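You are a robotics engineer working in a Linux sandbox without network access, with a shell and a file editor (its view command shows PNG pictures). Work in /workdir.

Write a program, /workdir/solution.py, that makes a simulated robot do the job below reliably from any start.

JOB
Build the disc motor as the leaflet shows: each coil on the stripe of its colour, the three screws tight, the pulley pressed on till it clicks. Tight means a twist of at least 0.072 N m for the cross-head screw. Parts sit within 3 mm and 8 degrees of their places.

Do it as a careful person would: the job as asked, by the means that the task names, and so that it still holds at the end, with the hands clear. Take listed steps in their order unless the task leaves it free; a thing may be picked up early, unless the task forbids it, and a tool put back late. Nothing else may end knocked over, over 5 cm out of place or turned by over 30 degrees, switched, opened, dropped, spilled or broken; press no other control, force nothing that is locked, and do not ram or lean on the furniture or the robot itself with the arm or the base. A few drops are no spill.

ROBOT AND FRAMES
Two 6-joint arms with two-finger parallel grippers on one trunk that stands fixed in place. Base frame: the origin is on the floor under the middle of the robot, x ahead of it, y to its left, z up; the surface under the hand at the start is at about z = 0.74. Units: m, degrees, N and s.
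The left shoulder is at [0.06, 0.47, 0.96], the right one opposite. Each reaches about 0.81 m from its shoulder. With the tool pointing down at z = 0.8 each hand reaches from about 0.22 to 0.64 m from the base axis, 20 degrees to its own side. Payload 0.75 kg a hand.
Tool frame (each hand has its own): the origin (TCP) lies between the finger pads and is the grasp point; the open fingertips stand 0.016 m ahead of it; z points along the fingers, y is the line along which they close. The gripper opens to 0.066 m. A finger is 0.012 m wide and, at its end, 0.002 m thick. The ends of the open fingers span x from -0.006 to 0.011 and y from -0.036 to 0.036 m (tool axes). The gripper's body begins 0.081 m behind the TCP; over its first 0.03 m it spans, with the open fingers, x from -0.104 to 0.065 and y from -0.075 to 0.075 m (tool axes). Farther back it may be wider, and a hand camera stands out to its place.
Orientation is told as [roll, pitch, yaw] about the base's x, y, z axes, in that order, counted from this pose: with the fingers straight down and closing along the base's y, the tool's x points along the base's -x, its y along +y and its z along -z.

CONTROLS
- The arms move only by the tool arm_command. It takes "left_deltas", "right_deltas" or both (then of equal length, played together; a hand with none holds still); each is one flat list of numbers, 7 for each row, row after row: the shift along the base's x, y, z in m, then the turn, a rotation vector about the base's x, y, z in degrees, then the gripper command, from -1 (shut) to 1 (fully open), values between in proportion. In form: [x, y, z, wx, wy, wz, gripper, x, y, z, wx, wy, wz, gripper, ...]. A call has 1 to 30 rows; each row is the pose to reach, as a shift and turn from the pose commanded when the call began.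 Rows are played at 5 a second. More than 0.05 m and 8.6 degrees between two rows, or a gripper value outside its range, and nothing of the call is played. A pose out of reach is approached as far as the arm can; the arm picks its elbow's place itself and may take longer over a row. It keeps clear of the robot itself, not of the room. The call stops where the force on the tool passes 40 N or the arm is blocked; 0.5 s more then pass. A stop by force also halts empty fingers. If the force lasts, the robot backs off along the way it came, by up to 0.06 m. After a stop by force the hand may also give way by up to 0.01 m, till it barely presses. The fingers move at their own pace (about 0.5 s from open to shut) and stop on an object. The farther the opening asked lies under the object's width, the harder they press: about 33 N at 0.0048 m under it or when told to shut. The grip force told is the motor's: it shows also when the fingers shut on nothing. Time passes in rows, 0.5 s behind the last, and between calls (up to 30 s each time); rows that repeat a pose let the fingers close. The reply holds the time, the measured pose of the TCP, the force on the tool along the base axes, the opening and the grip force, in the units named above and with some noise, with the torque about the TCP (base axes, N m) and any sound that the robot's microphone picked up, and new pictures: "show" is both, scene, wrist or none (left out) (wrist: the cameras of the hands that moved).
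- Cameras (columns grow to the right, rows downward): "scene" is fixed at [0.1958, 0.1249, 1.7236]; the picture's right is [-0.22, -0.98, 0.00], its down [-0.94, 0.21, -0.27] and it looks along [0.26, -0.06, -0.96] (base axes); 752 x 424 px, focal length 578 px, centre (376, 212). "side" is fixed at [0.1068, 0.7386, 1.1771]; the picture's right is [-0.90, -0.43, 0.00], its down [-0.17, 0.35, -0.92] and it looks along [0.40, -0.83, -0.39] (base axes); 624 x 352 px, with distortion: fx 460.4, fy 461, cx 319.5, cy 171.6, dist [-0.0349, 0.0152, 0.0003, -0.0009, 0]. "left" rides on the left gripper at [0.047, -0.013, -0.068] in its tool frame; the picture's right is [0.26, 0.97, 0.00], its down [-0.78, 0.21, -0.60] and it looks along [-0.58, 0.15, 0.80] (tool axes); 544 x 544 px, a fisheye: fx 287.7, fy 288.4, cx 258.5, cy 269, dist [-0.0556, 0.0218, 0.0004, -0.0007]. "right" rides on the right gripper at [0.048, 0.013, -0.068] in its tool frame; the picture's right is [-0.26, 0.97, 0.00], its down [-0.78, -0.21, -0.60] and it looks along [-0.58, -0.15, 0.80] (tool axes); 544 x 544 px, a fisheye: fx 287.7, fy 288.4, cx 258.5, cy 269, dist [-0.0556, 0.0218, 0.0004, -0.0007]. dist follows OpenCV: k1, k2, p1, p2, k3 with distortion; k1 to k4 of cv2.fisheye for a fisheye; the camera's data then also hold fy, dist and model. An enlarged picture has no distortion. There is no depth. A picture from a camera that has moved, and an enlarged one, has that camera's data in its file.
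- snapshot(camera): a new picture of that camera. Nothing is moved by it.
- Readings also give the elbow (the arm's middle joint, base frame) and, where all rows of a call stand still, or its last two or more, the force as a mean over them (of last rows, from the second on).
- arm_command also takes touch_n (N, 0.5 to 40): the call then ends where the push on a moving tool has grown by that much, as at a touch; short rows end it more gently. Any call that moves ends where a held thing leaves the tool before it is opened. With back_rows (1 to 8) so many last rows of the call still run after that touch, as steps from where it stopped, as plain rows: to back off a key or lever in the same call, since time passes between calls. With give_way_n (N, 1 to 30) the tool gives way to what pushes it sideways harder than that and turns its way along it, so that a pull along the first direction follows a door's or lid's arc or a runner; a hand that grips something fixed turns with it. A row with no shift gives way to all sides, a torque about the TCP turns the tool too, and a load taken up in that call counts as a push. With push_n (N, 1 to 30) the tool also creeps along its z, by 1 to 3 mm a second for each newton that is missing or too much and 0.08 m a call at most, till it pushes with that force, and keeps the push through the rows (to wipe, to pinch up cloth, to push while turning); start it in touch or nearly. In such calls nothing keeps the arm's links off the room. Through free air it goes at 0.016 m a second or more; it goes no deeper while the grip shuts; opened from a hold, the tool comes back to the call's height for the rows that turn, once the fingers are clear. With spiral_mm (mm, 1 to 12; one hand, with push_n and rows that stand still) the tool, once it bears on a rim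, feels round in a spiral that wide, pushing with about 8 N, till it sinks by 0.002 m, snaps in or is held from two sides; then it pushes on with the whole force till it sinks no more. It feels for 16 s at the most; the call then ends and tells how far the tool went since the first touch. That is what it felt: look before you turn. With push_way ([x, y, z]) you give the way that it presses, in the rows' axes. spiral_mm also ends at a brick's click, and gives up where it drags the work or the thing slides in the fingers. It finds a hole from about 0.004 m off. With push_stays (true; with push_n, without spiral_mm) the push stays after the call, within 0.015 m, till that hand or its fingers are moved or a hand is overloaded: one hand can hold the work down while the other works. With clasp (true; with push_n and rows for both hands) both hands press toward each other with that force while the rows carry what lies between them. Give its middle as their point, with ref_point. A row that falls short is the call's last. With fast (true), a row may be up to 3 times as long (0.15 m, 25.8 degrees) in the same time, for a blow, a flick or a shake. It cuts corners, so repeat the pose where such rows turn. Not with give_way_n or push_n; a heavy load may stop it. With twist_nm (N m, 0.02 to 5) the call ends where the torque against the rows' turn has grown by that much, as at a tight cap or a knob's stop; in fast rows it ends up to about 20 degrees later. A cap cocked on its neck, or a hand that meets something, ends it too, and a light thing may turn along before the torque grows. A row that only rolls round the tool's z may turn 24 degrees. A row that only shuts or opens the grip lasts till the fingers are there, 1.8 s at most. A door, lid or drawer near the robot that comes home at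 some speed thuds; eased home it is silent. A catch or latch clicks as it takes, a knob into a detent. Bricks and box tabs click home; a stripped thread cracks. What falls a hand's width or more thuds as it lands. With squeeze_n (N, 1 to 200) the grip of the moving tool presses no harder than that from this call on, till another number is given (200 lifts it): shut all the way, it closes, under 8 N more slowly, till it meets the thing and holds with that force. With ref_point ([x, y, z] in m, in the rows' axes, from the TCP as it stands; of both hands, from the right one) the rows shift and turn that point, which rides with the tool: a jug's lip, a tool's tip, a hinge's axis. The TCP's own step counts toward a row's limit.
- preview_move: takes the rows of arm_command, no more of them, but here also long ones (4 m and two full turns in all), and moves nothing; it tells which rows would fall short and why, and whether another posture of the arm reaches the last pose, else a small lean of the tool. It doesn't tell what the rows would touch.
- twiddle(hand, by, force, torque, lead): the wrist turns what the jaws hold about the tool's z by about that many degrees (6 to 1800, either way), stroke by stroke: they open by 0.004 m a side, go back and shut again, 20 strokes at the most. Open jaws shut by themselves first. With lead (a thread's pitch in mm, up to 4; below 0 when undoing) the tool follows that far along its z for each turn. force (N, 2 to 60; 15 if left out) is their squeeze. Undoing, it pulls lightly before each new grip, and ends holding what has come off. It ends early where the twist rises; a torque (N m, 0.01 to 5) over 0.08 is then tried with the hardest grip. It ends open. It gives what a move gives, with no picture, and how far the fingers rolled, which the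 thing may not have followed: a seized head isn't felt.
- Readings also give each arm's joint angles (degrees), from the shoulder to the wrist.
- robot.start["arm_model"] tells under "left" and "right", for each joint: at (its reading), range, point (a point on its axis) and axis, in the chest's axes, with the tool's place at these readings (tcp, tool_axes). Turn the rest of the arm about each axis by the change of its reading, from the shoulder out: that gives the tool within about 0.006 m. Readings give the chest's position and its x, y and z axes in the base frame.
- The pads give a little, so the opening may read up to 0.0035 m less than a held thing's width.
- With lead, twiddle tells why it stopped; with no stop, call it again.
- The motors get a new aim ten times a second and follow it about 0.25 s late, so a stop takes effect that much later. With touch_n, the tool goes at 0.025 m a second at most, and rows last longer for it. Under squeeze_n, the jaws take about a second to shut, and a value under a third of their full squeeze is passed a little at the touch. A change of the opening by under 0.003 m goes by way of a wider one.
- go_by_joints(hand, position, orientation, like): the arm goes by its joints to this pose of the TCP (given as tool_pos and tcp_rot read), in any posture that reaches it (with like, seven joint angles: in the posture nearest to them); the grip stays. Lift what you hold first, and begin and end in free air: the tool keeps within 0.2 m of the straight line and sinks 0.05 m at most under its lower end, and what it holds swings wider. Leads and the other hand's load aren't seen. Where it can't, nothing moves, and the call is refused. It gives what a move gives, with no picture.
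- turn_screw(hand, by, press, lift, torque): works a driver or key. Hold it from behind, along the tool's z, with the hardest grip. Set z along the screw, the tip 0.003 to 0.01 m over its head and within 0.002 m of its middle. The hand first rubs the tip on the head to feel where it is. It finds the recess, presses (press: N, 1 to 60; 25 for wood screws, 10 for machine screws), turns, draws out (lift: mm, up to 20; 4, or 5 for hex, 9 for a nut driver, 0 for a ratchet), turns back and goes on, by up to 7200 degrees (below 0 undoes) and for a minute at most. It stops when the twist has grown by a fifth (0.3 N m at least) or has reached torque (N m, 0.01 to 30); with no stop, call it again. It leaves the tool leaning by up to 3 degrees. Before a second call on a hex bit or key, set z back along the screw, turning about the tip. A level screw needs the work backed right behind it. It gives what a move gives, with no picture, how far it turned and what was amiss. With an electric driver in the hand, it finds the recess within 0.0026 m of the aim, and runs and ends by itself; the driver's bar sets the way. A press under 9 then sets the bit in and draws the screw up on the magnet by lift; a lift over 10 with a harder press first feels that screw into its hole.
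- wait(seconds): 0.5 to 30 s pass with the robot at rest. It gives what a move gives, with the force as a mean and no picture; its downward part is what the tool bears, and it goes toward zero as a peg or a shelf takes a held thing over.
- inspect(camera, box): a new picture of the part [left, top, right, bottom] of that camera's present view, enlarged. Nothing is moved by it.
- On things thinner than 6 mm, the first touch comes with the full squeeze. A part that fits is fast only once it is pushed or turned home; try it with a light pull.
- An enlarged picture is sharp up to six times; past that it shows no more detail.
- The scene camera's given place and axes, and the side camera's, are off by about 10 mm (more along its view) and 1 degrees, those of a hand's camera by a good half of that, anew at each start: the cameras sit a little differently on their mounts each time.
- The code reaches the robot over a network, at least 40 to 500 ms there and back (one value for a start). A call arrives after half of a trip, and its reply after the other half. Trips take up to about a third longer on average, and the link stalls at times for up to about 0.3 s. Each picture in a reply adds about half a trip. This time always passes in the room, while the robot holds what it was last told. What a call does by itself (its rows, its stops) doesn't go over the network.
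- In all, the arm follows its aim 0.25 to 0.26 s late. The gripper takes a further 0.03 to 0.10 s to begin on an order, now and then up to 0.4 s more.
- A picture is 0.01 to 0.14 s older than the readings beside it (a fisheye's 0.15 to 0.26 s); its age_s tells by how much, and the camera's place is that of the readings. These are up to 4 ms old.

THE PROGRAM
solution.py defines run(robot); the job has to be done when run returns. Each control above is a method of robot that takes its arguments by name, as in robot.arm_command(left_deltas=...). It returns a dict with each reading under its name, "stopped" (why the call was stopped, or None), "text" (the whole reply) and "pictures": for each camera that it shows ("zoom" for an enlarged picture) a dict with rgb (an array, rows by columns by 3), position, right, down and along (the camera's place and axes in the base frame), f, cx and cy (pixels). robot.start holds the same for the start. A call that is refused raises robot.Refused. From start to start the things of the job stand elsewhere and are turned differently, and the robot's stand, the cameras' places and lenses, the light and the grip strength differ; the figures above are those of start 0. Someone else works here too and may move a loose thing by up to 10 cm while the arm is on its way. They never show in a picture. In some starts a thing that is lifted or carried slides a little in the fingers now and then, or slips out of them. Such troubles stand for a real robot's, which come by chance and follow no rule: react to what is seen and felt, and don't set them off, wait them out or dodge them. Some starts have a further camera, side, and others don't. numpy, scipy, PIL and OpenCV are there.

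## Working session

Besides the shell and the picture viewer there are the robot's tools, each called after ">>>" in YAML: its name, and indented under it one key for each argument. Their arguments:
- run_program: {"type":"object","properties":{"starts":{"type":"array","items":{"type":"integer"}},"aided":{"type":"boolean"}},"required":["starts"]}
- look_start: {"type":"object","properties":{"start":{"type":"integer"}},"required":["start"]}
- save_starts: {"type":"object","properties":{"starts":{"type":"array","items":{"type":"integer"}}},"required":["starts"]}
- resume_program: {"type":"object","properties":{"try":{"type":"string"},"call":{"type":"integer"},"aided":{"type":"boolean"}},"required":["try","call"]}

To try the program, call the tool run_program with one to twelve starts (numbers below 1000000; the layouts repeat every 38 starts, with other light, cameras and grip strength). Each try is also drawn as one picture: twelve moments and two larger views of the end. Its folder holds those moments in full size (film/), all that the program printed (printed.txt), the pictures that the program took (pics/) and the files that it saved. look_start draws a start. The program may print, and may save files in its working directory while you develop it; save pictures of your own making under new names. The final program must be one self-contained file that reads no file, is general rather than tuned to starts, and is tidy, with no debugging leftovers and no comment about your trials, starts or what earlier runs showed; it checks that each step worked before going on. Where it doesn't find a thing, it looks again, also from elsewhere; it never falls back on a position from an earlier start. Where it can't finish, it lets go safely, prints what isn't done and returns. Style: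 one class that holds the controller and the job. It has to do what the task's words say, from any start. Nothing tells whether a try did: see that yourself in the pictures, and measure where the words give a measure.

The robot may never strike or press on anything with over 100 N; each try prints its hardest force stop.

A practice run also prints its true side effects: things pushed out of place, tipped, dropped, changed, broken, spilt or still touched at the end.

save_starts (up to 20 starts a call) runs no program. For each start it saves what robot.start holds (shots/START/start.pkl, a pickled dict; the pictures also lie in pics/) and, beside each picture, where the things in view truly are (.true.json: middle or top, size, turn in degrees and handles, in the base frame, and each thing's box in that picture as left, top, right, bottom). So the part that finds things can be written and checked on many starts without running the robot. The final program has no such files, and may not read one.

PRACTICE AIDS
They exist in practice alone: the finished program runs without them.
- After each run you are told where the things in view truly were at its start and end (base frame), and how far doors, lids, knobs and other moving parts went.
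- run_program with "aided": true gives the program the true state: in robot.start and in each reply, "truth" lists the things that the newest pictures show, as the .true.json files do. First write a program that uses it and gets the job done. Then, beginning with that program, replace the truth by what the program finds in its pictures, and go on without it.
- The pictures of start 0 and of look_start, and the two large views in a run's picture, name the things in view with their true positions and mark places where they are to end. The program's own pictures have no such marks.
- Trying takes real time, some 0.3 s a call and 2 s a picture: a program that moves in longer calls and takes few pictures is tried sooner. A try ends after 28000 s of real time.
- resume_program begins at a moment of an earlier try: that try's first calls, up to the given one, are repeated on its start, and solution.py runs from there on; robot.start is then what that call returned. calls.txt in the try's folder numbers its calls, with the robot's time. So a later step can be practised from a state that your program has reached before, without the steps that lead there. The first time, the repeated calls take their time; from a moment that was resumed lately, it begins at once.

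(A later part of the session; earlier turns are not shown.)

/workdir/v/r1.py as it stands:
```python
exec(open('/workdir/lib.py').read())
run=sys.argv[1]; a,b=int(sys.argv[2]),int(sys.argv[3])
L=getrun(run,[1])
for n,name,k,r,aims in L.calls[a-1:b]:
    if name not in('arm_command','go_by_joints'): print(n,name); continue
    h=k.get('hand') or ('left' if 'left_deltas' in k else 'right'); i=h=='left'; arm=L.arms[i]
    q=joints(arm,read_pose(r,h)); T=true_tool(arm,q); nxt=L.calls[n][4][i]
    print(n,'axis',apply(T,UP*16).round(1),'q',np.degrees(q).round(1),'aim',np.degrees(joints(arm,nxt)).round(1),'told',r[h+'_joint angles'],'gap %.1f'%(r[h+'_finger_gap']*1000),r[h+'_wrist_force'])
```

```bash
cd /workdir && python3 v/r1.py 035_start43 315 345 | cut -c1-200 | sed 's/told.*gap/gap/'; awk '$1>=392 && $1<=470' runs/035_start43/notes.txt | grep -v "settle\|CHECKP\|hold\|STOP" | cut -c1-150; cat v/q4.py; python3 v/q4.py 035_start43 319 337 356 374
```

```text
315 axis [426.1 201.3 838.5] q [ -54.5  -33.8   64.9   41.1   85.6 -133.5] aim [ -54.5  -35.5   64.6   41.6   85.7 -133.4] gap 8.7 [-0.6, 0.5, -5.9]
316 inspect
317 axis [ 535.3 -108.9  844. ] q [-50.  -14.4  24.1  -8.6  30.5   5. ] aim [-50.  -16.4  23.4  -8.4  30.    4.7] gap 8.7 [-9.0, 10.0, -3.9]
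318 inspect
319 snapshot
320 axis [ 539.  -110.8  932.5] q [-50.  -12.6   3.6  -6.5  48.7   2.3] aim [-50.  -11.7   0.3  -6.8  49.2   2.5] gap 8.7 [-3.4, 4.1, 4.5]
321 axis [ 541.4 -112.9  938.8] q [-50.1 -13.1   4.2  -6.4  47.1   2.5] aim [-50.1 -11.3   0.2  -6.5  48.6   2.3] gap 8.7 [-13.5, 14.3, 1.9]
322 axis [ 541.3 -113.   941.7] q [-50.1 -13.3   4.3  -6.1  47.1   2.4] aim [-50.1 -14.9   3.6  -6.1  47.1   2.4] gap 8.7 [0.2, -1.9, 1.2]
323 axis [ 540.7 -111.5  935.9] q [-50.1 -11.9   2.   -5.9  49.    2.1] aim [-50.1 -14.9   3.6  -6.1  47.1   2.4] gap 8.7 [-2.9, 3.3, -2.3]
324 axis [ 539.8 -113.9  940.5] q [-50.3 -13.1   4.   -5.9  47.4   2.2] aim [-50.3 -11.6   0.4  -5.9  48.6   2.1] gap 8.7 [-10.0, 11.4, 3.8]
325 axis [ 538.9 -113.7  927.7] q [-50.3 -13.6   7.   -6.2  45.7   2.6] aim [-50.3 -15.1   6.1  -6.2  45.7   2.6] gap 8.7 [2.9, -3.4, -3.9]
326 axis [ 538.1 -112.8  911. ] q [-50.3 -13.2   8.8  -6.2  44.6   2.6] aim [-50.3 -15.1   6.1  -6.2  45.7   2.6] gap 8.7 [16.6, -18.8, -4.4]
327 axis [ 540.1 -115.1  922.1] q [-50.3 -13.    7.   -6.1  44.8   2.6] aim [-50.3 -14.5   6.2  -6.1  44.8   2.6] gap 8.7 [5.4, -7.2, -0.1]
328 axis [ 540.2 -115.2  936.7] q [-50.3 -13.4   5.5  -6.3  45.9   2.7] aim [-50.3 -14.5   6.2  -6.1  44.8   2.6] gap 8.7 [-13.6, 15.5, 1.7]
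329 axis [ 538.7 -111.8  914.9] q [-50.1 -13.1   7.8  -6.6  45.5   3.2] aim [-50.1 -14.6   7.   -6.5  45.5   3.2] gap 8.7 [-5.2, 5.2, 0.9]
330 axis [ 538.6 -111.6  917.7] q [-50.2 -13.4   7.9  -6.4  45.6   3.1] aim [-50.1 -14.6   7.   -6.5  45.5   3.2] gap 8.7 [3.6, -4.1, -0.6]
331 axis [ 536.5 -108.3  892.6] q [-50.1 -12.2   9.2  -6.1  45.6   3. ] aim [-50.1 -13.7   8.4  -6.1  45.6   3. ] gap 8.7 [6.2, -6.3, -0.2]
332 axis [ 536.5 -108.2  889.6] q [-50.1 -12.1   9.5  -6.2  45.3   3. ] aim [-50.1 -13.7   8.4  -6.1  45.6   3. ] gap 8.7 [9.8, -12.3, -1.8]
333 axis [ 535.5 -106.4  882.3] q [-50.1 -12.   10.2  -6.   45.4   3. ] aim [-50.1 -13.5   9.4  -6.   45.4   3. ] gap 8.7 [5.6, -6.0, 0.1]
334 axis [ 535.5 -106.1  888.5] q [-50.1 -12.5  10.2  -5.9  45.7   2.8] aim [-50.1 -13.5   9.4  -6.   45.4   3. ] gap 8.7 [3.6, -5.3, 0.1]
335 axis [ 535.  -105.8  840.9] q [-50.2 -11.1  16.2  -6.1  38.8   3.1] aim [-50.1 -13.3  16.   -6.3  38.3   3.5] gap 8.7 [13.1, -14.5, -3.5]
336 inspect
337 snapshot
338 axis [ 538.  -111.7  936.8] q [-50.1 -13.6   5.1  -6.9  47.9   2.7] aim [-50.  -11.6   0.5  -6.7  49.6   2.4] gap 8.7 [-1.4, 0.9, 4.7]
339 axis [ 540.3 -114.3  942.2] q [-50.  -12.6   2.9  -7.1  47.8   3.1] aim [-50.  -11.    1.8  -6.9  47.9   2.7] gap 8.7 [-5.5, 7.1, 8.6]
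340 axis [ 539.3 -112.7  940. ] q [-50.  -13.8   5.3  -7.1  47.1   3.1] aim [-50.  -10.9   2.5  -7.   47.8   3.1] gap 8.7 [-15.2, 17.0, 10.2]
341 axis [ 539.2 -113.1  929.7] q [-50.  -13.2   5.9  -7.2  46.5   3.4] aim [-50.  -14.6   5.1  -7.2  46.5   3.4] gap 8.7 [5.1, -6.2, 0.6]
342 axis [ 538.6 -112.3  921.1] q [-50.  -13.3   7.3  -7.2  45.8   3.5] aim [-50.  -14.6   5.1  -7.2  46.5   3.4] gap 8.7 [7.0, -9.0, -3.0]
343 axis [ 538.9 -112.5  911.6] q [-50.  -13.    8.3  -7.2  44.8   3.5] aim [-50.  -14.3   7.6  -7.2  44.8   3.5] gap 8.7 [6.4, -9.6, -0.7]
344 axis [ 537.7 -111.2  900.6] q [-50.  -13.   10.   -7.2  44.1   3.7] aim [-50.  -14.3   7.6  -7.2  44.8   3.5] gap 8.7 [-5.6, 6.5, -2.9]
345 axis [ 540.5 -113.9  924.1] q [-50.  -13.5   7.8  -7.3  44.6   4. ] aim [-50.  -14.9   7.   -7.3  44.6   4. ] gap 8.7 [-14.8, 17.5, -0.1]
392 t1174  work 0.54 0.5 582 [-4.27  4.01  0.28  0.57  0.77  0.34]
392 t1174  work 0.64 0.57 582 [-4.11  3.87  0.53 -0.06  0.07  0.41]
403 t1191  over [  8.45  -6.83 102.12] [-3.83 -5.63 -0.61]
405 t1193    dip [ 3.96 -2.84 74.86] [ 14.5 -16.9  -4.7]
407 t1196    dip [ 3.33 -1.88 89.97] [-4.5  3.9 -0.4]
411 t1199  work 0.68 0.43 310 [ 1.48 -1.67  0.88 -0.11 -0.03 -0.07]
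411 t1199  work 0.69 0.43 309 [ 1.48 -1.66  0.88 -0.13 -0.02 -0.08]
422 t1217  over [  7.4   -6.99 106.94] [ 0.28 -4.61 -0.52]
424 t1219    dip [ 5.81 -4.7  95.03] [-10.2   9.8   0.1]
426 t1222    dip [ 2.12  0.99 63.12] [ 3.5 -5.7 -2.2]
429 t1225  work 0.62 0.51 539 [ 0.21  0.11  0.52 -0.12 -0.1   0.15]
429 t1225  work 0.62 0.5 542 [ 0.22  0.11  0.52 -0.13 -0.08  0.12]
433 t1235  over [ 1.15 -1.43  5.81] [-0.03 -0.5  -0.92]
434 t1236    dip [ 0.89 -0.81  1.89] [ 0.7 -0.7 -0.5]
435 t1238    dip [ 0.87 -2.21  2.97] [ 0.  -1.4 -0.5]
438 t1239  work 0.58 0.46 570 [-0.53 -1.01  2.22 -0.49 -0.1   0.05]
438 t1239  work 0.6 0.45 576 [-0.53 -1.    2.25 -0.5  -0.11  0.05]
441 t1246  over [ 0.44 -0.11  2.59] [ 0.16 -0.15 -0.37]
442 t1248    dip [-0.38  2.04 -5.04] [ 1.9 -2.3 -3.2]
443 t1249    low [-0.23  0.18  0.56] [ 1.8 -0.6 -2. ]
444 t1249  in 0.53 0.49 0.54
449 t1259  slot 0.7 364 [0.26 0.48 0.34] 0.7 [0.21 0.49 0.43] [ 0.19 -1.14  2.32]
449 t1259 PLAN sleeve left 4.94 [  6. 166.   6.] tilt 0 w 18 [-40. -20.  42.  -8.  47.  11.] [-52. -39.  79.   0.  33. -11.] [-145.  180.    7.]
451 t1267 examine 2 sleeve left 0.79 217 [-2.39  1.2   0.33] [-0. -0.  1.]
452 t1270  at grip [1.14 0.36 1.07] [ 0.08 -0.07  0.32]
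453 t1272  gap 16.6 18 23.9
454 t1274  gap 16.6 18
461 t1286 PLAN sleeve right 1.25 [-145.  180.    7.] tilt 0 w 18 [ 59. -20.  41.  -2.  53.  -0.] [ 36. -34.  56.   1.  52. -12.] the sleeve
464 t1296 examine 2 sleeve right 0.77 231 [ 1.39 -0.17 -0.09] [0. 0. 1.]
466 t1301  at grip [-0.86 -0.72 -0.38] [-0.44  0.31  0.11]
467 t1303  gap 16.8 18 24.0
468 t1305  gap 16.8 18
exec(open('/workdir/lib.py').read())
run=sys.argv[1]; ns=[int(a) for a in sys.argv[2:]]
L=getrun(run,ns)
ims=[cv2.resize(((v.raw[...,::-1]/255.)**.7*255).astype('u1'),(380,380)) for v in L.views]
tile(ims,4,labels=[v.n for v in L.views])
```

View /workdir/v/a.png

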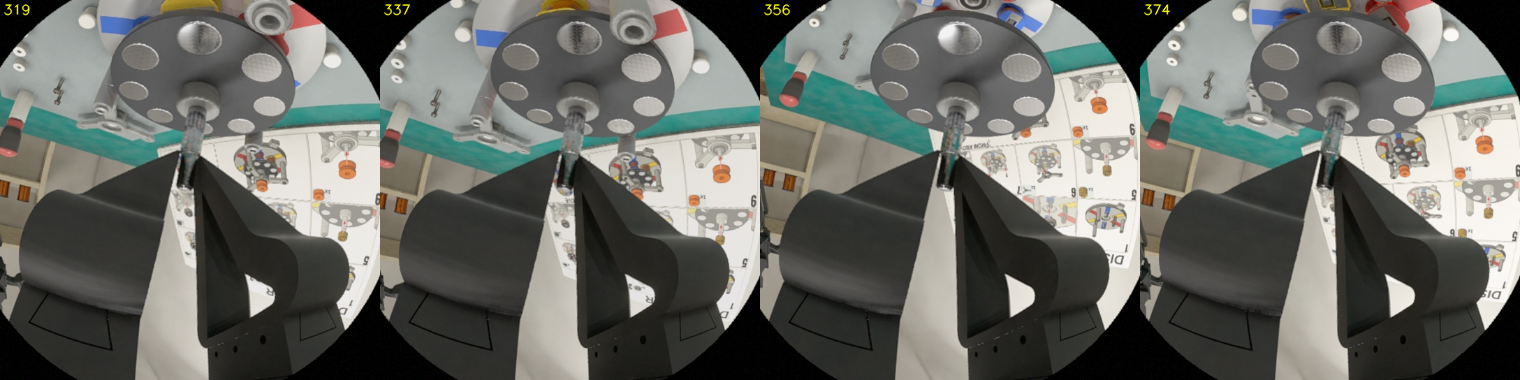

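```bash
cd /workdir && grep -n "STOP" runs/035_start70/notes.txt | grep -v "click" | cut -c1-120 | head -8; awk '/PLAN screwdriver/{p=1} p' runs/035_start70/notes.txt | grep -v "settle\|CHECKP\|hold" | cut -c1-150 | awk '/STOP/{n++; if(n%5!=1) next} {print}' | head -130
```

```text
714:717 t1410 STOP/SOUND arm_command stopped in row 3 (right hand): the force on the tool passed its limit at 40 N (the 
716:719 t1412 STOP/SOUND arm_command stopped in row 3 (right hand): the force on the tool passed its limit at 40 N (the 
718:721 t1414 STOP/SOUND arm_command stopped in row 3 (right hand): the force on the tool passed its limit at 40 N (the 
720:723 t1417 STOP/SOUND arm_command stopped in row 3 (right hand): the force on the tool passed its limit at 40 N (the 
722:725 t1419 STOP/SOUND arm_command stopped in row 2 (right hand): the force on the tool passed its limit at 40 N (the 
724:727 t1421 STOP/SOUND arm_command stopped in row 3 (right hand): the force on the tool passed its limit at 40 N (the 
727:729 t1423 STOP/SOUND arm_command stopped in row 3 (right hand): the force on the tool passed its limit at 40 N (the 
730:732 t1428 STOP/SOUND arm_command stopped in row 7 (right hand): the force on the tool passed its limit at 40 N (the 
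```

```bash
cd /workdir && cat src/r_finish.py
```

```text
    # ------------------------------------------------------------------------------------------------ fastening

    def fan(self, slot):
        """The best arm and range of tool poses for turning a screw by its head. An upright tool only rolls, and opens so
        little that a finger stays over the plate; one that has to lean swings round the screw's axis, with the low corner
        of its fingertips at the head. The camera must see past the rotor's shaft where the strokes begin."""
        top, obstacles, fans = apply(self.base, slot.seat[:3, 3] + UP * 5.9), self.obstacles([slot.thing]), []
        others = self.fitted_faces(self.base, slot.thing)
        for arm, tilt in product(self.arms, (0, 4, 14, 20, 26, 32, 38)):
            way, ways, rolls = heading(top - arm.shoulder), np.arange(-150, 151, 10), tilt <= 4
            lowest = np.array([0 if rolls else 8.5, 0, TIP[2]])
            point = lowest + tool_axes(0, tilt).T @ (X * np.interp(tilt, (4, 14, 20), (0, 2.5, 1.3)) + UP * 1.5)

            def tool(turned, at, way=way, tilt=tilt, point=point, rolls=rolls):
                rot = tool_axes(way, tilt, -turned) if rolls else tool_axes(way + turned, tilt)
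                return pose(rot, at + UP * (1.5 if tilt else 1.8) - rot @ point)

            def cost(turned):
                low = tool(turned, top + UP * 2)
                q = joints_for(arm, low)
                usable = freedom(q) > 2 and strain(q) < 9 and clearance(self.base, obstacles, low, 20)[1] > 4
                return strain(np.r_[q[:5], 0]) + rolls * (max(0, 34 - math.degrees(q[2])) / 4) ** 2 if usable else math.inf
            costs = np.array([cost(turned) for turned in ways])
            starts = [j for j in np.flatnonzero(costs < math.inf)
                      if unhidden(others, apply(tool(ways[j], top), true_camera(arm)[:3, 3]), top + ring(18, 0)).all()]
            fans += [Record(arm=arm, rolls=rolls, tool=tool, point=point, start=ways[j], sweep=int(ways[j] - ways[i]),
                            gap=15 if rolls else 19, cost=300 / (ways[j] - ways[i] - 20) + costs[i:j + 1].max() + tilt / 30
                            + (tilt / 34) ** 4 + 2 * (not rolls))
                     for j in starts for i in range(j - 3)]
        best = min(fans + [Record(cost=math.inf)], key=lambda fan: fan.cost)
        if best.cost == math.inf:
            raise RuntimeError("%s is out of reach" % slot.name)
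        self.note('fan', best.arm.hand, round(angle(best.tool(0, top)[:3, 2], -UP)), best.start, best.sweep, best.cost, np.degrees(joints_for(best.arm, best.tool(best.start, top))).round())
        return best

    def straddle(self, fan, goal):
        """Brings the open fingers to both sides of a screw's head; from above, only once they are well over it."""
        arm, target = fan.arm, apply(goal, fan.point)
        off = offset(tool_of(arm), goal) * (1, 1, 1, 150, 150, 150)
        if off[2] > 6:
            self.glide(arm, shifted(goal, UP * 7))
            self.settle(arm, fan.point, target, 1.0, (4, 10), 3)
        elif np.linalg.norm(off) > 7:
            self.glide(arm, goal)
        self.settle(arm, fan.point, target, 1.2, (-1.0, 1.3), 4)
        self.note(' at head', apply(tool_of(arm), fan.point) - target)

    def stroke(self, fan, at, start, end, opening, **options):
        """Turns the hand about a screw's axis, from one of the fan's angles to another."""
        arm = fan.arm
        path = [joints_for(arm, fan.tool(turned, at)) for turned in np.linspace(start, end, 2 + int(abs(end - start) / 23.4))]
        if fan.rolls:
            path = [np.r_[joints(arm, arm.read)[:5], q[5]] for q in path[1:]]
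        else:
            path = self.eased(arm, [joints_for(arm, fan.tool(turned, at)) for turned in np.linspace(start, end, 25)], 38)
        return self.play(arm, path, opening, free=False, **options)

    def run_down(self, slot):
        """Turns a screw with the fingers, stroke by stroke, till its cross stays put while they slip on it. Fingers that
        slip walk off the head, so near the thread's end the strokes are short and the head is taken in the pads' middle."""
        fan = self.fan(slot)
        arm, thing = fan.arm, slot.thing
        self.take_turn(arm)
        self.travel(arm, fan.tool(fan.start, apply(self.base, slot.seat[:3, 3] + UP * 24)), fan.gap)
        base, height, cross, sweep, held, stays, misses = self.sight_work(arm), 7.0, 0.0, 0, False, 0, 0
        for _ in range(25 + THREAD // fan.sweep):
            seen, found = self.sight_screw(arm, slot, base, height + 1)
            if found.score < 0.35 or misses > 5:
                break
            base, height = self.follow(base, seen), misfit(SCREW, found.at, seen @ slot.seat)[0]
            thing.at = shifted(self.base @ slot.seat, UP * max(height, 0))
            advance, cross = sweep and sweep - 30 + wrap(cross - found.cross - sweep + 30, 90), found.cross
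            slot.run += advance - sweep
            stays = stays + (held and (height < 1.4 or slot.run > THREAD - 80)) if abs(advance) < 12 else 0
            self.note('screw', _, height, cross, advance, slot.run, stays)
            if stays == 2:
                slot.cross = cross
                break
            sweep = np.clip(max(THREAD - 50 - slot.run, (height - 1.6) * 430), 40, fan.sweep)
            at = apply(seen @ slot.seat, UP * (5.7 + max(height - 2, 0))) + polar(0.6 * math.sqrt(misses), 137.5 * misses)
            self.straddle(fan, fan.tool(fan.start, at) @ pose(None, -X * fan.rolls * (2.5 if sweep < 60 else 0.7)))
            reply = self.stroke(fan, at, fan.start, fan.start - sweep, 0, squeeze_n=200)
            held, slot.run = 6.5 < arm.gap < 11 and not reply["stopped"], slot.run + sweep
            self.note(' stroke', int(sweep), arm.gap, reply[arm.hand + '_finger_force'], apply(inv(tool_of(arm)), at + UP * 1.5) - fan.point, apply(tool_of(arm), fan.point) - at - UP * 1.5)
            if not held:
                misses += 1
                self.glide(arm, shifted(tool_of(arm), UP * 10), opening=fan.gap)
            self.stroke(fan, at + UP * (0.7 if held else 10), fan.start - sweep, fan.start, fan.gap)
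        self.glide(arm, shifted(tool_of(arm), UP * 25), 18)
        if found.missing and not sweep:
            slot.thing, slot.run, thing.fitted = None, 0.0, False
            self.lose(thing, thing.at)
        if slot.cross is None:
            raise RuntimeError("%s isn't seen to be down" % slot.name)

    def bite(self, arm, hold, slot):
        """The best pose for the screwdriver, held so, in a screw's cross: one from which the arm can turn it on."""
        seats = [spun(slot.cross + way, apply(self.base, slot.seat[:3, 3] + UP * (7 - DRIVER.foot))) for way in range(0, 360, 90)]
        bites = [Record(slot=slot, seat=seat, tool=seat @ inv(hold),
                        cost=max(self.effort(arm, shifted(seat, UP * up) @ spun(turned) @ inv(hold))
                                 for up, turned in ((18, 0), (0, -20), (0, -40)))) for seat in seats]
        return min(bites, key=lambda bite: bite.cost)

    def bitings(self, slots):
        """Gives what it costs an arm to tighten these screws with the screwdriver, held so that the camera sees its tip."""
        def endings(arm, hold):
            bites = sorted((self.bite(arm, hold, slot) for slot in slots), key=lambda bite: bite.cost)
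            if hold[0, 2] > -0.3 or bites[0].cost == math.inf:
                return []
            return [Record(tool=bites[0].tool, cost=np.mean([min(bite.cost, 40) for bite in bites]))]
        return endings

    def twist(self, arm, seat, by):
        """Leans on the screwdriver in a cross and turns it. It wedges there, so it is turned back a little on its way out."""
        def path(*stages):
            return [joints_for(arm, shifted(seat, UP * up) @ spun(-turned) @ inv(arm.hold)) for up, turned in stages]
        self.play(arm, path(*((-4, turned) for turned in np.linspace(0, by, 2 + int(by / 4)))), free=False)
        self.note(' twist', by, np.array(self.reply[arm.hand + '_wrist_force']), np.array(self.reply[arm.hand + '_wrist_torque']), apply(tool_of(arm) @ arm.hold, UP * DRIVER.foot) - apply(seat, UP * DRIVER.foot))
        by = -heading((inv(seat) @ tool_of(arm) @ arm.hold)[:3, 0])
        self.play(arm, path((-2, by - 4), (0, by - 8), (2, by - 8), (3, by - 3), (5, by - 11), (8, by - 7), (13, by - 7)), free=False)

    def drive(self, arm, slot):
        """Turns a screw that is down on with the screwdriver. Each degree adds about 0.01 N m, so it is tight, with a good
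        margin, once its cross is seen to have gone round by 15."""
        bite = self.bite(arm, arm.hold, slot)
        if bite.cost == math.inf:
            return
        self.travel(arm, shifted(bite.tool, UP * 18))
        base = self.sight_work(arm)
        for attempt in range(6):
            self.sight_hold(arm)
            seen, found = self.sight_screw(arm, slot, base, 0)
            if found.score < 0.35:
                raise RuntimeError("%s can't be made out" % slot.name)
            base, cross = self.follow(base, seen), found.cross
            slot.turned += wrap(slot.cross - cross - 20, 90) + 20 if slot.bitten else 0
            slot.cross, slot.fast = cross, slot.turned > 15
            self.note(' cross', cross, slot.turned, self.truths())
            if slot.fast or attempt == 5:
                return
            spin = heading(bite.seat[:3, 0])
            seat = spun(spin + wrap(cross - spin + 15, 90) - 15, apply(seen @ slot.seat, UP * (7 - DRIVER.foot)))
            self.enter(arm, shifted(seat, polar(0.6 * math.sqrt(max(attempt - 1, 0)), 137.5 * attempt)), 3)
            slot.bitten = True
            self.twist(arm, seat, 37 - max(slot.turned, 0))
            self.glide(arm, shifted(bite.seat, UP * 18) @ inv(arm.hold), 25)

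    def tighten(self, slots):
        """Fetches the screwdriver for these screws, and puts it back."""
        thing = next(thing for thing in self.things if thing.kind is DRIVER)
        if thing.at is None:
            return self.search(thing)
        plan = self.plan(thing, self.bitings(slots), 80)
        if plan.cost == math.inf:
            self.lose(thing, thing.at)
            raise RuntimeError("no grip is found for the screwdriver")
        self.note('PLAN driver', plan.arm.hand, plan.cost, plan.grip.width, np.degrees(joints_for(plan.arm, plan.take.tool)).round(), angle(plan.hold[:3, 2], -UP))
        if self.take(plan):
            self.sight_hold(plan.arm)
            for slot in slots:
                self.drive(plan.arm, slot)
            self.put_aside(plan.arm)

    def stow(self, arm):
        """Puts the screwdriver back into its holder, turned as it was; tells whether it went in."""
        thing = arm.held
        seat = lined_up(DRIVER, self.base @ HOLDER.seat, thing.at)
        if self.insert(arm, Record(slot=HOLDER, seat=seat)) is None:
            print("The screwdriver won't go into its holder, and is laid down.")
            return False
        thing.at = seat
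        self.release(arm)
        return True

    def press(self, slot):
        """Presses the pulley home with the fingertips, harder and harder till it clicks."""
        thing, gap = slot.thing, 20
        obstacles, options = self.obstacles([thing]), []
        for arm, tilt, spin in product(self.arms, range(0, 45, 5), (0, 30, -30, 90, -90)):
            rot = tool_axes(heading(thing.at[:3, 3] - arm.shoulder), tilt, spin * (tilt == 0))
            point = TIP + X * 5.5 * (tilt > 0)
            tool = pose(rot, apply(thing.at, UP * PULLEY.top) - rot @ point)
            options.append(Record(arm=arm, tool=tool, point=point, cost=self.effort(arm, tool)))
        best = cheapest(options, lambda option: self.crowding(option.tool, gap, obstacles), 20)
        if best.cost == math.inf:
            raise RuntimeError("the pulley is out of reach")
        arm = best.arm
        self.take_turn(arm)
        self.travel(arm, best.tool @ pose(None, -UP * 30), 40)
        base, found = self.sight_slot(arm, slot, self.sight_work(arm), slot.entry)
        top = apply(found.at, UP * PULLEY.top)
        tool = pose(best.tool[:3, :3], top - best.tool[:3, :3] @ best.point)
        self.glide(arm, shifted(tool, UP * 4), opening=gap)
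        self.settle(arm, best.point, top, 1.0, (1, 6), 3)
        start, clicked = arm.aim, False
        for depth in range(10, 50, 6):
            reply = self.send(arm, [shifted(start, -UP * (depth - k)) for k in (3, 0)], [gap] * 2)
            clicked = any(sound in reply["text"] for sound in ("click", "snap"))
            self.note(' press', depth, apply(tool_of(arm), best.point) - top, np.array(reply[arm.hand + '_wrist_force']), clicked)
            if clicked or reply["stopped"] or span(apply(tool_of(arm), best.point), top) > 10:
                break
        self.step(arm, np.zeros(3), free=False)
        self.glide(arm, tool @ pose(None, -UP * 30), 18)
        self.grip(arm, 40)
        base, found = self.sight_slot(arm, slot, base, slot.entry)
        thing.at = self.base @ inv(base) @ found.at
        slot.fast = misfit(PULLEY, found.at, base @ slot.seat)[0] < (2.5 if clicked else 0.5)
```

```bash
cd /workdir && awk '$1>=700 && $1<=900' runs/035_start70/notes.txt | grep -v "settle\|CHECKP" | cut -c1-170 | awk '/STOP/{n++; if(n%5!=1) next} {print}' | head -100;  python3 v/r1.py 035_start70 712 735 | cut -c1-200 | sed 's/told.*gap/gap/'
```

```text
701 t1349  lug 0.61 228 [0.03 0.04 0.25]
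701 t1349  head 0.65 124 [-0.05  0.15  0.36] [-0.45 -1.11 -0.03]
701 t1349 screw 12 -0.05 -36.96 0.95 2193.65 2
702 t1351 PLAN driver right 5.7 35.5 [ 42. -59. 103. -24.  59. 136.] 25.0
705 t1363 examine 2 screwdriver right 0.74 176 [-0.4  -1.12  0.73] [ 0. -0.  1.]
707 t1367  at grip [-0.2   0.44 -0.55] [ 0.19  0.26 -0.25]
708 t1369  gap 33.4 35.5 23.8
709 t1371  gap 33.4 35.5
710 t1371  hold 0.77 483 [-0.6   0.94  0.95 -1.47 -0.8   0.12]
713 t1404  work 0.71 0.7 412 [-0.79 -0.14 -6.46 -0.43  0.76  0.52]
714 t1404  hold 0.75 483 [ 0.54  0.38  0.09 -0.17  0.17  0.26]
715 t1404  lug 0.26 345 [1.25 1.76 0.03]
715 t1404  head 0.17 135 [-0.67  0.26  0.89] [-0.79 -0.14 -6.46]
715 t1404  lug 0.36 397 [1.56 4.89 1.75]
715 t1404  head 0.67 105 [3.31 1.55 1.77] [ 0.76  4.75 -4.72]
715 t1404  cross 23.54 0.0 []
717 t1410 STOP/SOUND arm_command stopped in row 3 (right hand): the force on the tool passed its limit at 40 N (the readings are from after the stop); the commanded pose 
727 t1421 STOP/SOUND arm_command stopped in row 3 (right hand): the force on the tool passed its limit at 40 N (the readings are from after the stop); the commanded pose 
728 t1422  over [-5.46 -5.43  5.35] [-1.73 -0.83  0.46]
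730 t1424    dip [-8.41 -8.86  5.06] [-8.8 -6.2 -2.9]
731 t1425    dip [-10.93  -6.76   3.88] [13.5  8.9  9. ]
733 t1428  twist 37.0 [13.4  8.9  0.4] [-0.2   0.16  0.1 ] [-15.64   2.59 -20.67]
736 t1433  hold 0.66 537 [ 7.41  1.9  -7.81 -2.16 23.4   5.09]
737 t1433  lug 0.49 267 [1.07 1.85 0.23]
737 t1433  head 0.75 46 [0.54 0.26 1.79] [ 0.27  1.71 -6.23]
737 t1433  cross 29.27 -5.73 []
746 t1446 STOP/SOUND arm_command stopped in row 3 (right hand): the force on the tool passed its limit at 40 N (the readings are from after the stop); the commanded pose 
747 t1447  over [ 3.94 -0.45 18.21] [-0.66 -2.7   0.97]
749 t1450    dip [ 3.61 -3.27  8.3 ] [ 9.5  5.3 -1.3]
751 t1452    dip [ 4.11 -5.29 20.75] [-24.  -12.3   2.8]
753 t1454  twist 37 [18.6  7.6 -1.3] [0.02 0.22 0.19] [  3.27  -7.42 -20.31]
756 t1458 STOP/SOUND arm_command stopped in row 1 (right hand): the force on the tool passed its limit at 40 N (the readings are from after the stop); the commanded pose 
758 t1459  hold 0.74 569 [ 3.34 -1.15 -4.8   2.25 13.4  -1.64]
759 t1459  lug 0.16 467 [2.02 1.73 1.15]
759 t1459  head 0.11 133 [0.11 0.26 0.59] [-0.79 -0.14 -6.46]
759 t1459  lug 0.34 499 [ 0.82  6.82 -0.13]
759 t1459  head 0.56 128 [0.69 0.44 3.68] [ 0.02  6.68 -6.59]
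759 t1459  cross 25.02 -1.48 []
769 t1472 STOP/SOUND arm_command stopped in row 3 (right hand): the force on the tool passed its limit at 40 N (the readings are from after the stop); the commanded pose 
772 t1475  over [ 3.64 -0.08 15.78] [-3.98 -8.81  4.05]
774 t1477    dip [ 5.6  -1.5  16.59] [-2.5  0.2 -1.3]
776 t1480    dip [ 6.68 -3.3  20.8 ] [-9.3 -6.4  2.4]
778 t1482  twist 37 [17.8  8.9 -1.4] [0.04 0.26 0.27] [ 3.78 -0.67 19.53]
779 t1483 STOP/SOUND arm_command stopped in row 3 (right hand): the force on the tool passed its limit at 40 N (the readings are from after the stop); the commanded pose 
782 t1486  hold 0.73 571 [-0.27 -0.36  0.05  0.12  0.24 -0.42]
783 t1486  lug 0.02 368 [-0.14 -2.05  0.05]
783 t1486  head 0.07 99 [0.1  0.41 0.6 ] [-0.79 -0.14 -6.46]
783 t1486  lug 0.32 331 [ -6.88 -13.82   2.29]
783 t1486  head 0.69 109 [1.04 0.73 0.42] [ -7.67 -13.96  -4.17]
783 t1486  cross 19.1 4.44 []
790 t1497  over [ 2.79 -1.42  6.19] [-0.42 -1.93  1.07]
791 t1498    dip [ 3.07 -1.49  5.25] [11.8  5.   3.6]
792 t1499    dip [ 3.18 -1.08  5.13] [16.2  5.9  6.3]
793 t1502  twist 32.56 [4.  0.  3.7] [0.17 0.12 0.58] [4.46 3.05 8.47]
796 t1508  hold 0.72 572 [ 0.16 -0.17 -0.55 -0.2   1.12 -0.35]
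797 t1508  lug 0.18 361 [2.93 2.2  0.44]
797 t1508  head 0.06 108 [0.01 0.47 0.41] [-0.79 -0.14 -6.46]
797 t1508  lug 0.35 160 [  2.49 -12.74  -0.18]
797 t1508  head 0.09 120 [0.7  0.1  0.36] [  1.69 -12.88  -6.64]
797 t1508 SETBACK RuntimeError("the screw at 0 degrees can't be made out") 
800 t1541  hold 0.78 572 [-0.03 -0.03  0.18  0.5   0.21  0.36]
800 t1541  lug 0.67 373 [ 2.2  -0.13 -0.69]
806 t1550  over [0.76 2.23 3.31] [ 0.66  0.19 -0.75]
807 t1551    dip [-0.61  0.04 -3.69] [0.6 0.8 0.2]
808 t1552    low [-0.14  0.12 33.06] [-3.4 -3.8 -1.4]
809 t1554    low [-0.02  0.04 26.79] [-3.  -3.7  0.9]
810 t1555    low [ 0.72  0.58 18.81] [ 2.5  3.5 -4.3]
811 t1556    low [ 0.34  0.49 12.45] [ 1.   1.9 -2.5]
812 t1558    low [ 0.49  0.61 11.34] [-3.1 -4.7  2.2]
813 t1558  hold 0.59 570 [-0.26  0.05  0.36  0.22 -1.31 -0.02]
813 t1558  in 11.41 1.21 1.49
817 t1564 PLAN driver right 5.37 35.5 [ 43. -59. 104. -24.  58. 136.] 25.0
819 t1567 examine 2 screwdriver right 0.76 175 [ 2.52 -0.46  1.05] [-0.  0.  1.]
821 t1571  at grip [-0.36 -0.01  0.5 ] [ 0.02  0.25 -0.24]
822 t1573  gap 33.6 35.5 23.8
823 t1576  gap 33.6 35.5
824 t1576  hold 0.76 491 [-0.05  1.17  0.82 -2.02 -0.05  0.31]
827 t1603  work 0.7 0.7 392 [ 3.06 -1.   -0.41 -0.35  0.17  0.05]
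828 t1603  hold 0.75 494 [ 0.08 -0.06 -0.13  0.29 -0.13  0.41]
829 t1603  lug 0.54 311 [0.39 1.16 0.43]
829 t1603  head 0.81 135 [0.88 0.53 0.76] [3.45 0.16 0.03]
829 t1603  cross -7.55 31.09 []
831 t1610  work 0.72 0.73 491 [ 3.41 -1.68  0.62 -0.1   0.05 -0.2 ]
832 t1610  hold 0.75 508 [-0.23 -0.25 -0.08  0.22 -0.07  0.17]
833 t1610  lug 0.7 292 [-1.    0.11 -1.04]
833 t1610  head 0.83 136 [0.68 0.42 0.64] [ 2.41 -1.57 -0.42]
833 t1610  cross 13.71 0.0 []
839 t1618  over [0.84 1.08 2.82] [-0.13 -0.53  0.26]
840 t1620    dip [0.76 1.16 2.43] [-8.2 -7.6  1. ]
841 t1621    dip [1.26 2.11 2.44] [-3.4 -3.   0.9]
842 t1624  twist 37.0 [2.2 2.5 3. ] [-0.12  0.22 -0.01] [3.04 2.38 4.99]
845 t1630  hold 0.76 494 [ 0.31  0.26  0.05 -0.21  0.29 -0.13]
846 t1630  lug 0.71 281 [ 0.19  0.12 -1.42]
846 t1630  head 0.83 136 [0.61 0.38 0.59] [ 3.59 -1.56 -0.8 ]
846 t1630  cross 13.4 0.31 []
848 t1633  over [1.14 1.38 5.99] [-0.05 -0.18  0.05]
849 t1634    dip [0.68 0.39 2.86] [-7.  -8.1 -0.6]
850 t1635    dip [-0.26 -0.33  1.04] [0.2 1.8 2.6]
851 t1639  twist 36.69 [4.  4.  2.4] [-0.25  0.24  0.36] [1.67 1.47 2.1 ]
854 t1644  hold 0.77 494 [ 1.03  0.11 -0.51 -0.35  2.4  -0.44]
712 axis [538.8 -44.8 902. ] q [ 33.6 -20.8  14.9  21.5  83.3 -72.2] aim [ 33.5 -21.8  14.   22.   83.3 -72.3] gap 33.4 [12.2, 8.0, 1.7]
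713 snapshot
714 inspect
715 inspect
716 axis [537.9 -40.9 895.6] q [ 33.5 -16.9   8.9  23.   86.3 -75.8] aim [ 33.6 -13.2   0.2  22.9  89.4 -74.5] gap 33.4 [-31.5, -21.3, -1.2]
717 axis [539.6 -39.5 890.3] q [ 33.5 -16.3   8.8  23.   85.6 -76.1] aim [ 33.5 -17.6   8.1  22.9  85.7 -76. ] gap 33.4 [12.4, 8.1, -1.1]
718 axis [540.5 -40.3 894.3] q [ 33.5 -16.6   8.6  22.8  85.8 -76.1] aim [ 33.5 -17.6   8.1  22.9  85.7 -76. ] gap 33.4 [-14.7, -10.5, -0.8]
719 axis [539.7 -40.5 894.3] q [ 33.6 -16.7   8.7  22.6  85.9 -75.7] aim [ 33.5 -18.    7.9  22.6  86.1 -75.6] gap 33.4 [-15.9, -10.7, -4.6]
720 axis [541.2 -39.1 905.4] q [ 33.6 -18.2   9.6  22.6  85.1 -76. ] aim [ 33.5 -18.    7.9  22.6  86.1 -75.6] gap 33.4 [-11.1, -7.6, -0.9]
721 axis [540.  -39.5 890.2] q [ 33.7 -16.5   8.9  22.3  85.4 -75.7] aim [ 33.7 -17.8   8.2  22.2  85.5 -75.7] gap 33.4 [18.8, 11.7, -1.7]
722 axis [540.9 -39.7 890.1] q [ 33.7 -16.1   8.2  22.1  85.6 -75.6] aim [ 33.7 -17.8   8.2  22.2  85.5 -75.7] gap 33.4 [14.6, 10.6, 4.0]
723 axis [530.3 -47.6 884.4] q [ 33.9 -15.8   8.1  21.7  89.1 -74.3] aim [ 33.8 -17.    7.4  21.6  89.2 -74.2] gap 33.4 [10.3, 7.5, -1.9]
724 axis [531.8 -48.3 891.5] q [ 33.9 -16.2   7.6  21.3  89.4 -74.3] aim [ 33.8 -17.    7.4  21.6  89.2 -74.2] gap 33.4 [-15.3, -10.4, -1.0]
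725 axis [530.5 -49.  887.3] q [ 33.9 -16.1   8.1  21.3  89.4 -74.4] aim [ 33.9 -17.3   7.3  21.2  89.6 -74.3] gap 33.4 [5.1, 3.8, -1.0]
726 axis [530.6 -49.9 892.2] q [ 33.9 -16.5   8.   21.   89.8 -74.4] aim [ 33.9 -17.3   7.3  21.2  89.6 -74.3] gap 33.4 [-14.7, -8.5, -1.6]
727 axis [533.9 -41.2 887.9] q [ 34.4 -16.4   8.7  20.9  86.9 -75.3] aim [ 34.3 -17.6   7.9  20.9  87.1 -75.3] gap 33.4 [7.6, 5.9, -1.5]
728 axis [535.  -40.7 885.7] q [ 34.4 -16.3   9.   20.9  86.4 -75.8] aim [ 34.3 -17.6   7.9  20.9  87.1 -75.3] gap 33.4 [6.9, 5.3, -1.8]
729 axis [532.1 -43.4 885.1] q [ 34.4 -16.2   8.7  20.9  87.6 -75.6] aim [ 34.3 -17.4   8.   20.8  87.7 -75.5] gap 33.4 [8.1, 4.7, -0.9]
730 axis [532.5 -43.4 885.4] q [ 34.4 -16.6   9.6  20.7  87.  -75.9] aim [ 34.3 -17.4   8.   20.8  87.7 -75.5] gap 33.4 [-8.8, -6.2, -2.9]
731 axis [530.4 -41.5 884.2] q [ 34.5 -17.2  11.   21.   86.2 -75.8] aim [ 34.3 -16.8   8.8  20.7  87.2 -75.8] gap 33.4 [13.5, 8.9, 9.0]
732 axis [530.2 -31.5 857.2] q [ 35.6 -23.1  28.   20.8  71.3 -63.1] aim [ 35.5 -24.4  27.3  20.8  71.4 -63. ] gap 34.1 [-7.0, -3.9, -0.4]
733 axis [530.9 -32.4 856.7] q [ 35.6 -23.   27.8  20.6  71.4 -62.9] aim [ 35.5 -24.4  27.3  20.8  71.4 -63. ] gap 33.8 [13.4, 8.9, 0.4]
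734 axis [542.2 -39.1 886.3] q [ 34.1 -21.   18.4  21.1  78.7 -69.2] aim [ 34.  -22.5  17.6  21.5  78.7 -69.2] gap 33.8 [-6.2, -4.0, -2.7]
735 axis [539.  -43.9 898.6] q [ 33.5 -20.   14.2  22.   83.5 -72.4] aim [ 33.4 -21.9  14.4  22.2  82.9 -72.6] gap 33.8 [11.1, 6.2, 1.1]
```

```bash
cd /workdir && grep -n " screw [0-9]* .* 2$\| fan\| cross" runs/035_start70/notes.txt | cut -c1-150; python3 v/q4.py 035_start70 713 715 737 759 783 797 827 829
```

```text
368:417 t790 fan right 26 50 90 8.88 [ 34. -26.  42.  24.  57. -64.]
540:535 t1080 screw 27 -0.08 19.1 6.1 2174.62 2
542:536 t1082 fan right 4 150 300 3.62 [  51.  -24.   34.   -1.   72. -148.]
619:619 t1217 screw 11 0.14 13.72 0.1 2170.11 2
621:620 t1219 fan right 0 150 300 1.07 [  43.  -40.   64.   -0.   62. -148.]
698:701 t1349 screw 12 -0.05 -36.96 0.95 2193.65 2
713:715 t1404  cross 23.54 0.0 []
735:737 t1433  cross 29.27 -5.73 []
759:759 t1459  cross 25.02 -1.48 []
785:783 t1486  cross 19.1 4.44 []
830:829 t1603  cross -7.55 31.09 []
835:833 t1610  cross 13.71 0.0 []
848:846 t1630  cross 13.4 0.31 []
857:855 t1644  cross -15.75 29.46 []
862:859 t1655  cross -36.75 0.0 []
874:871 t1673  cross 24.3 28.95 []
```

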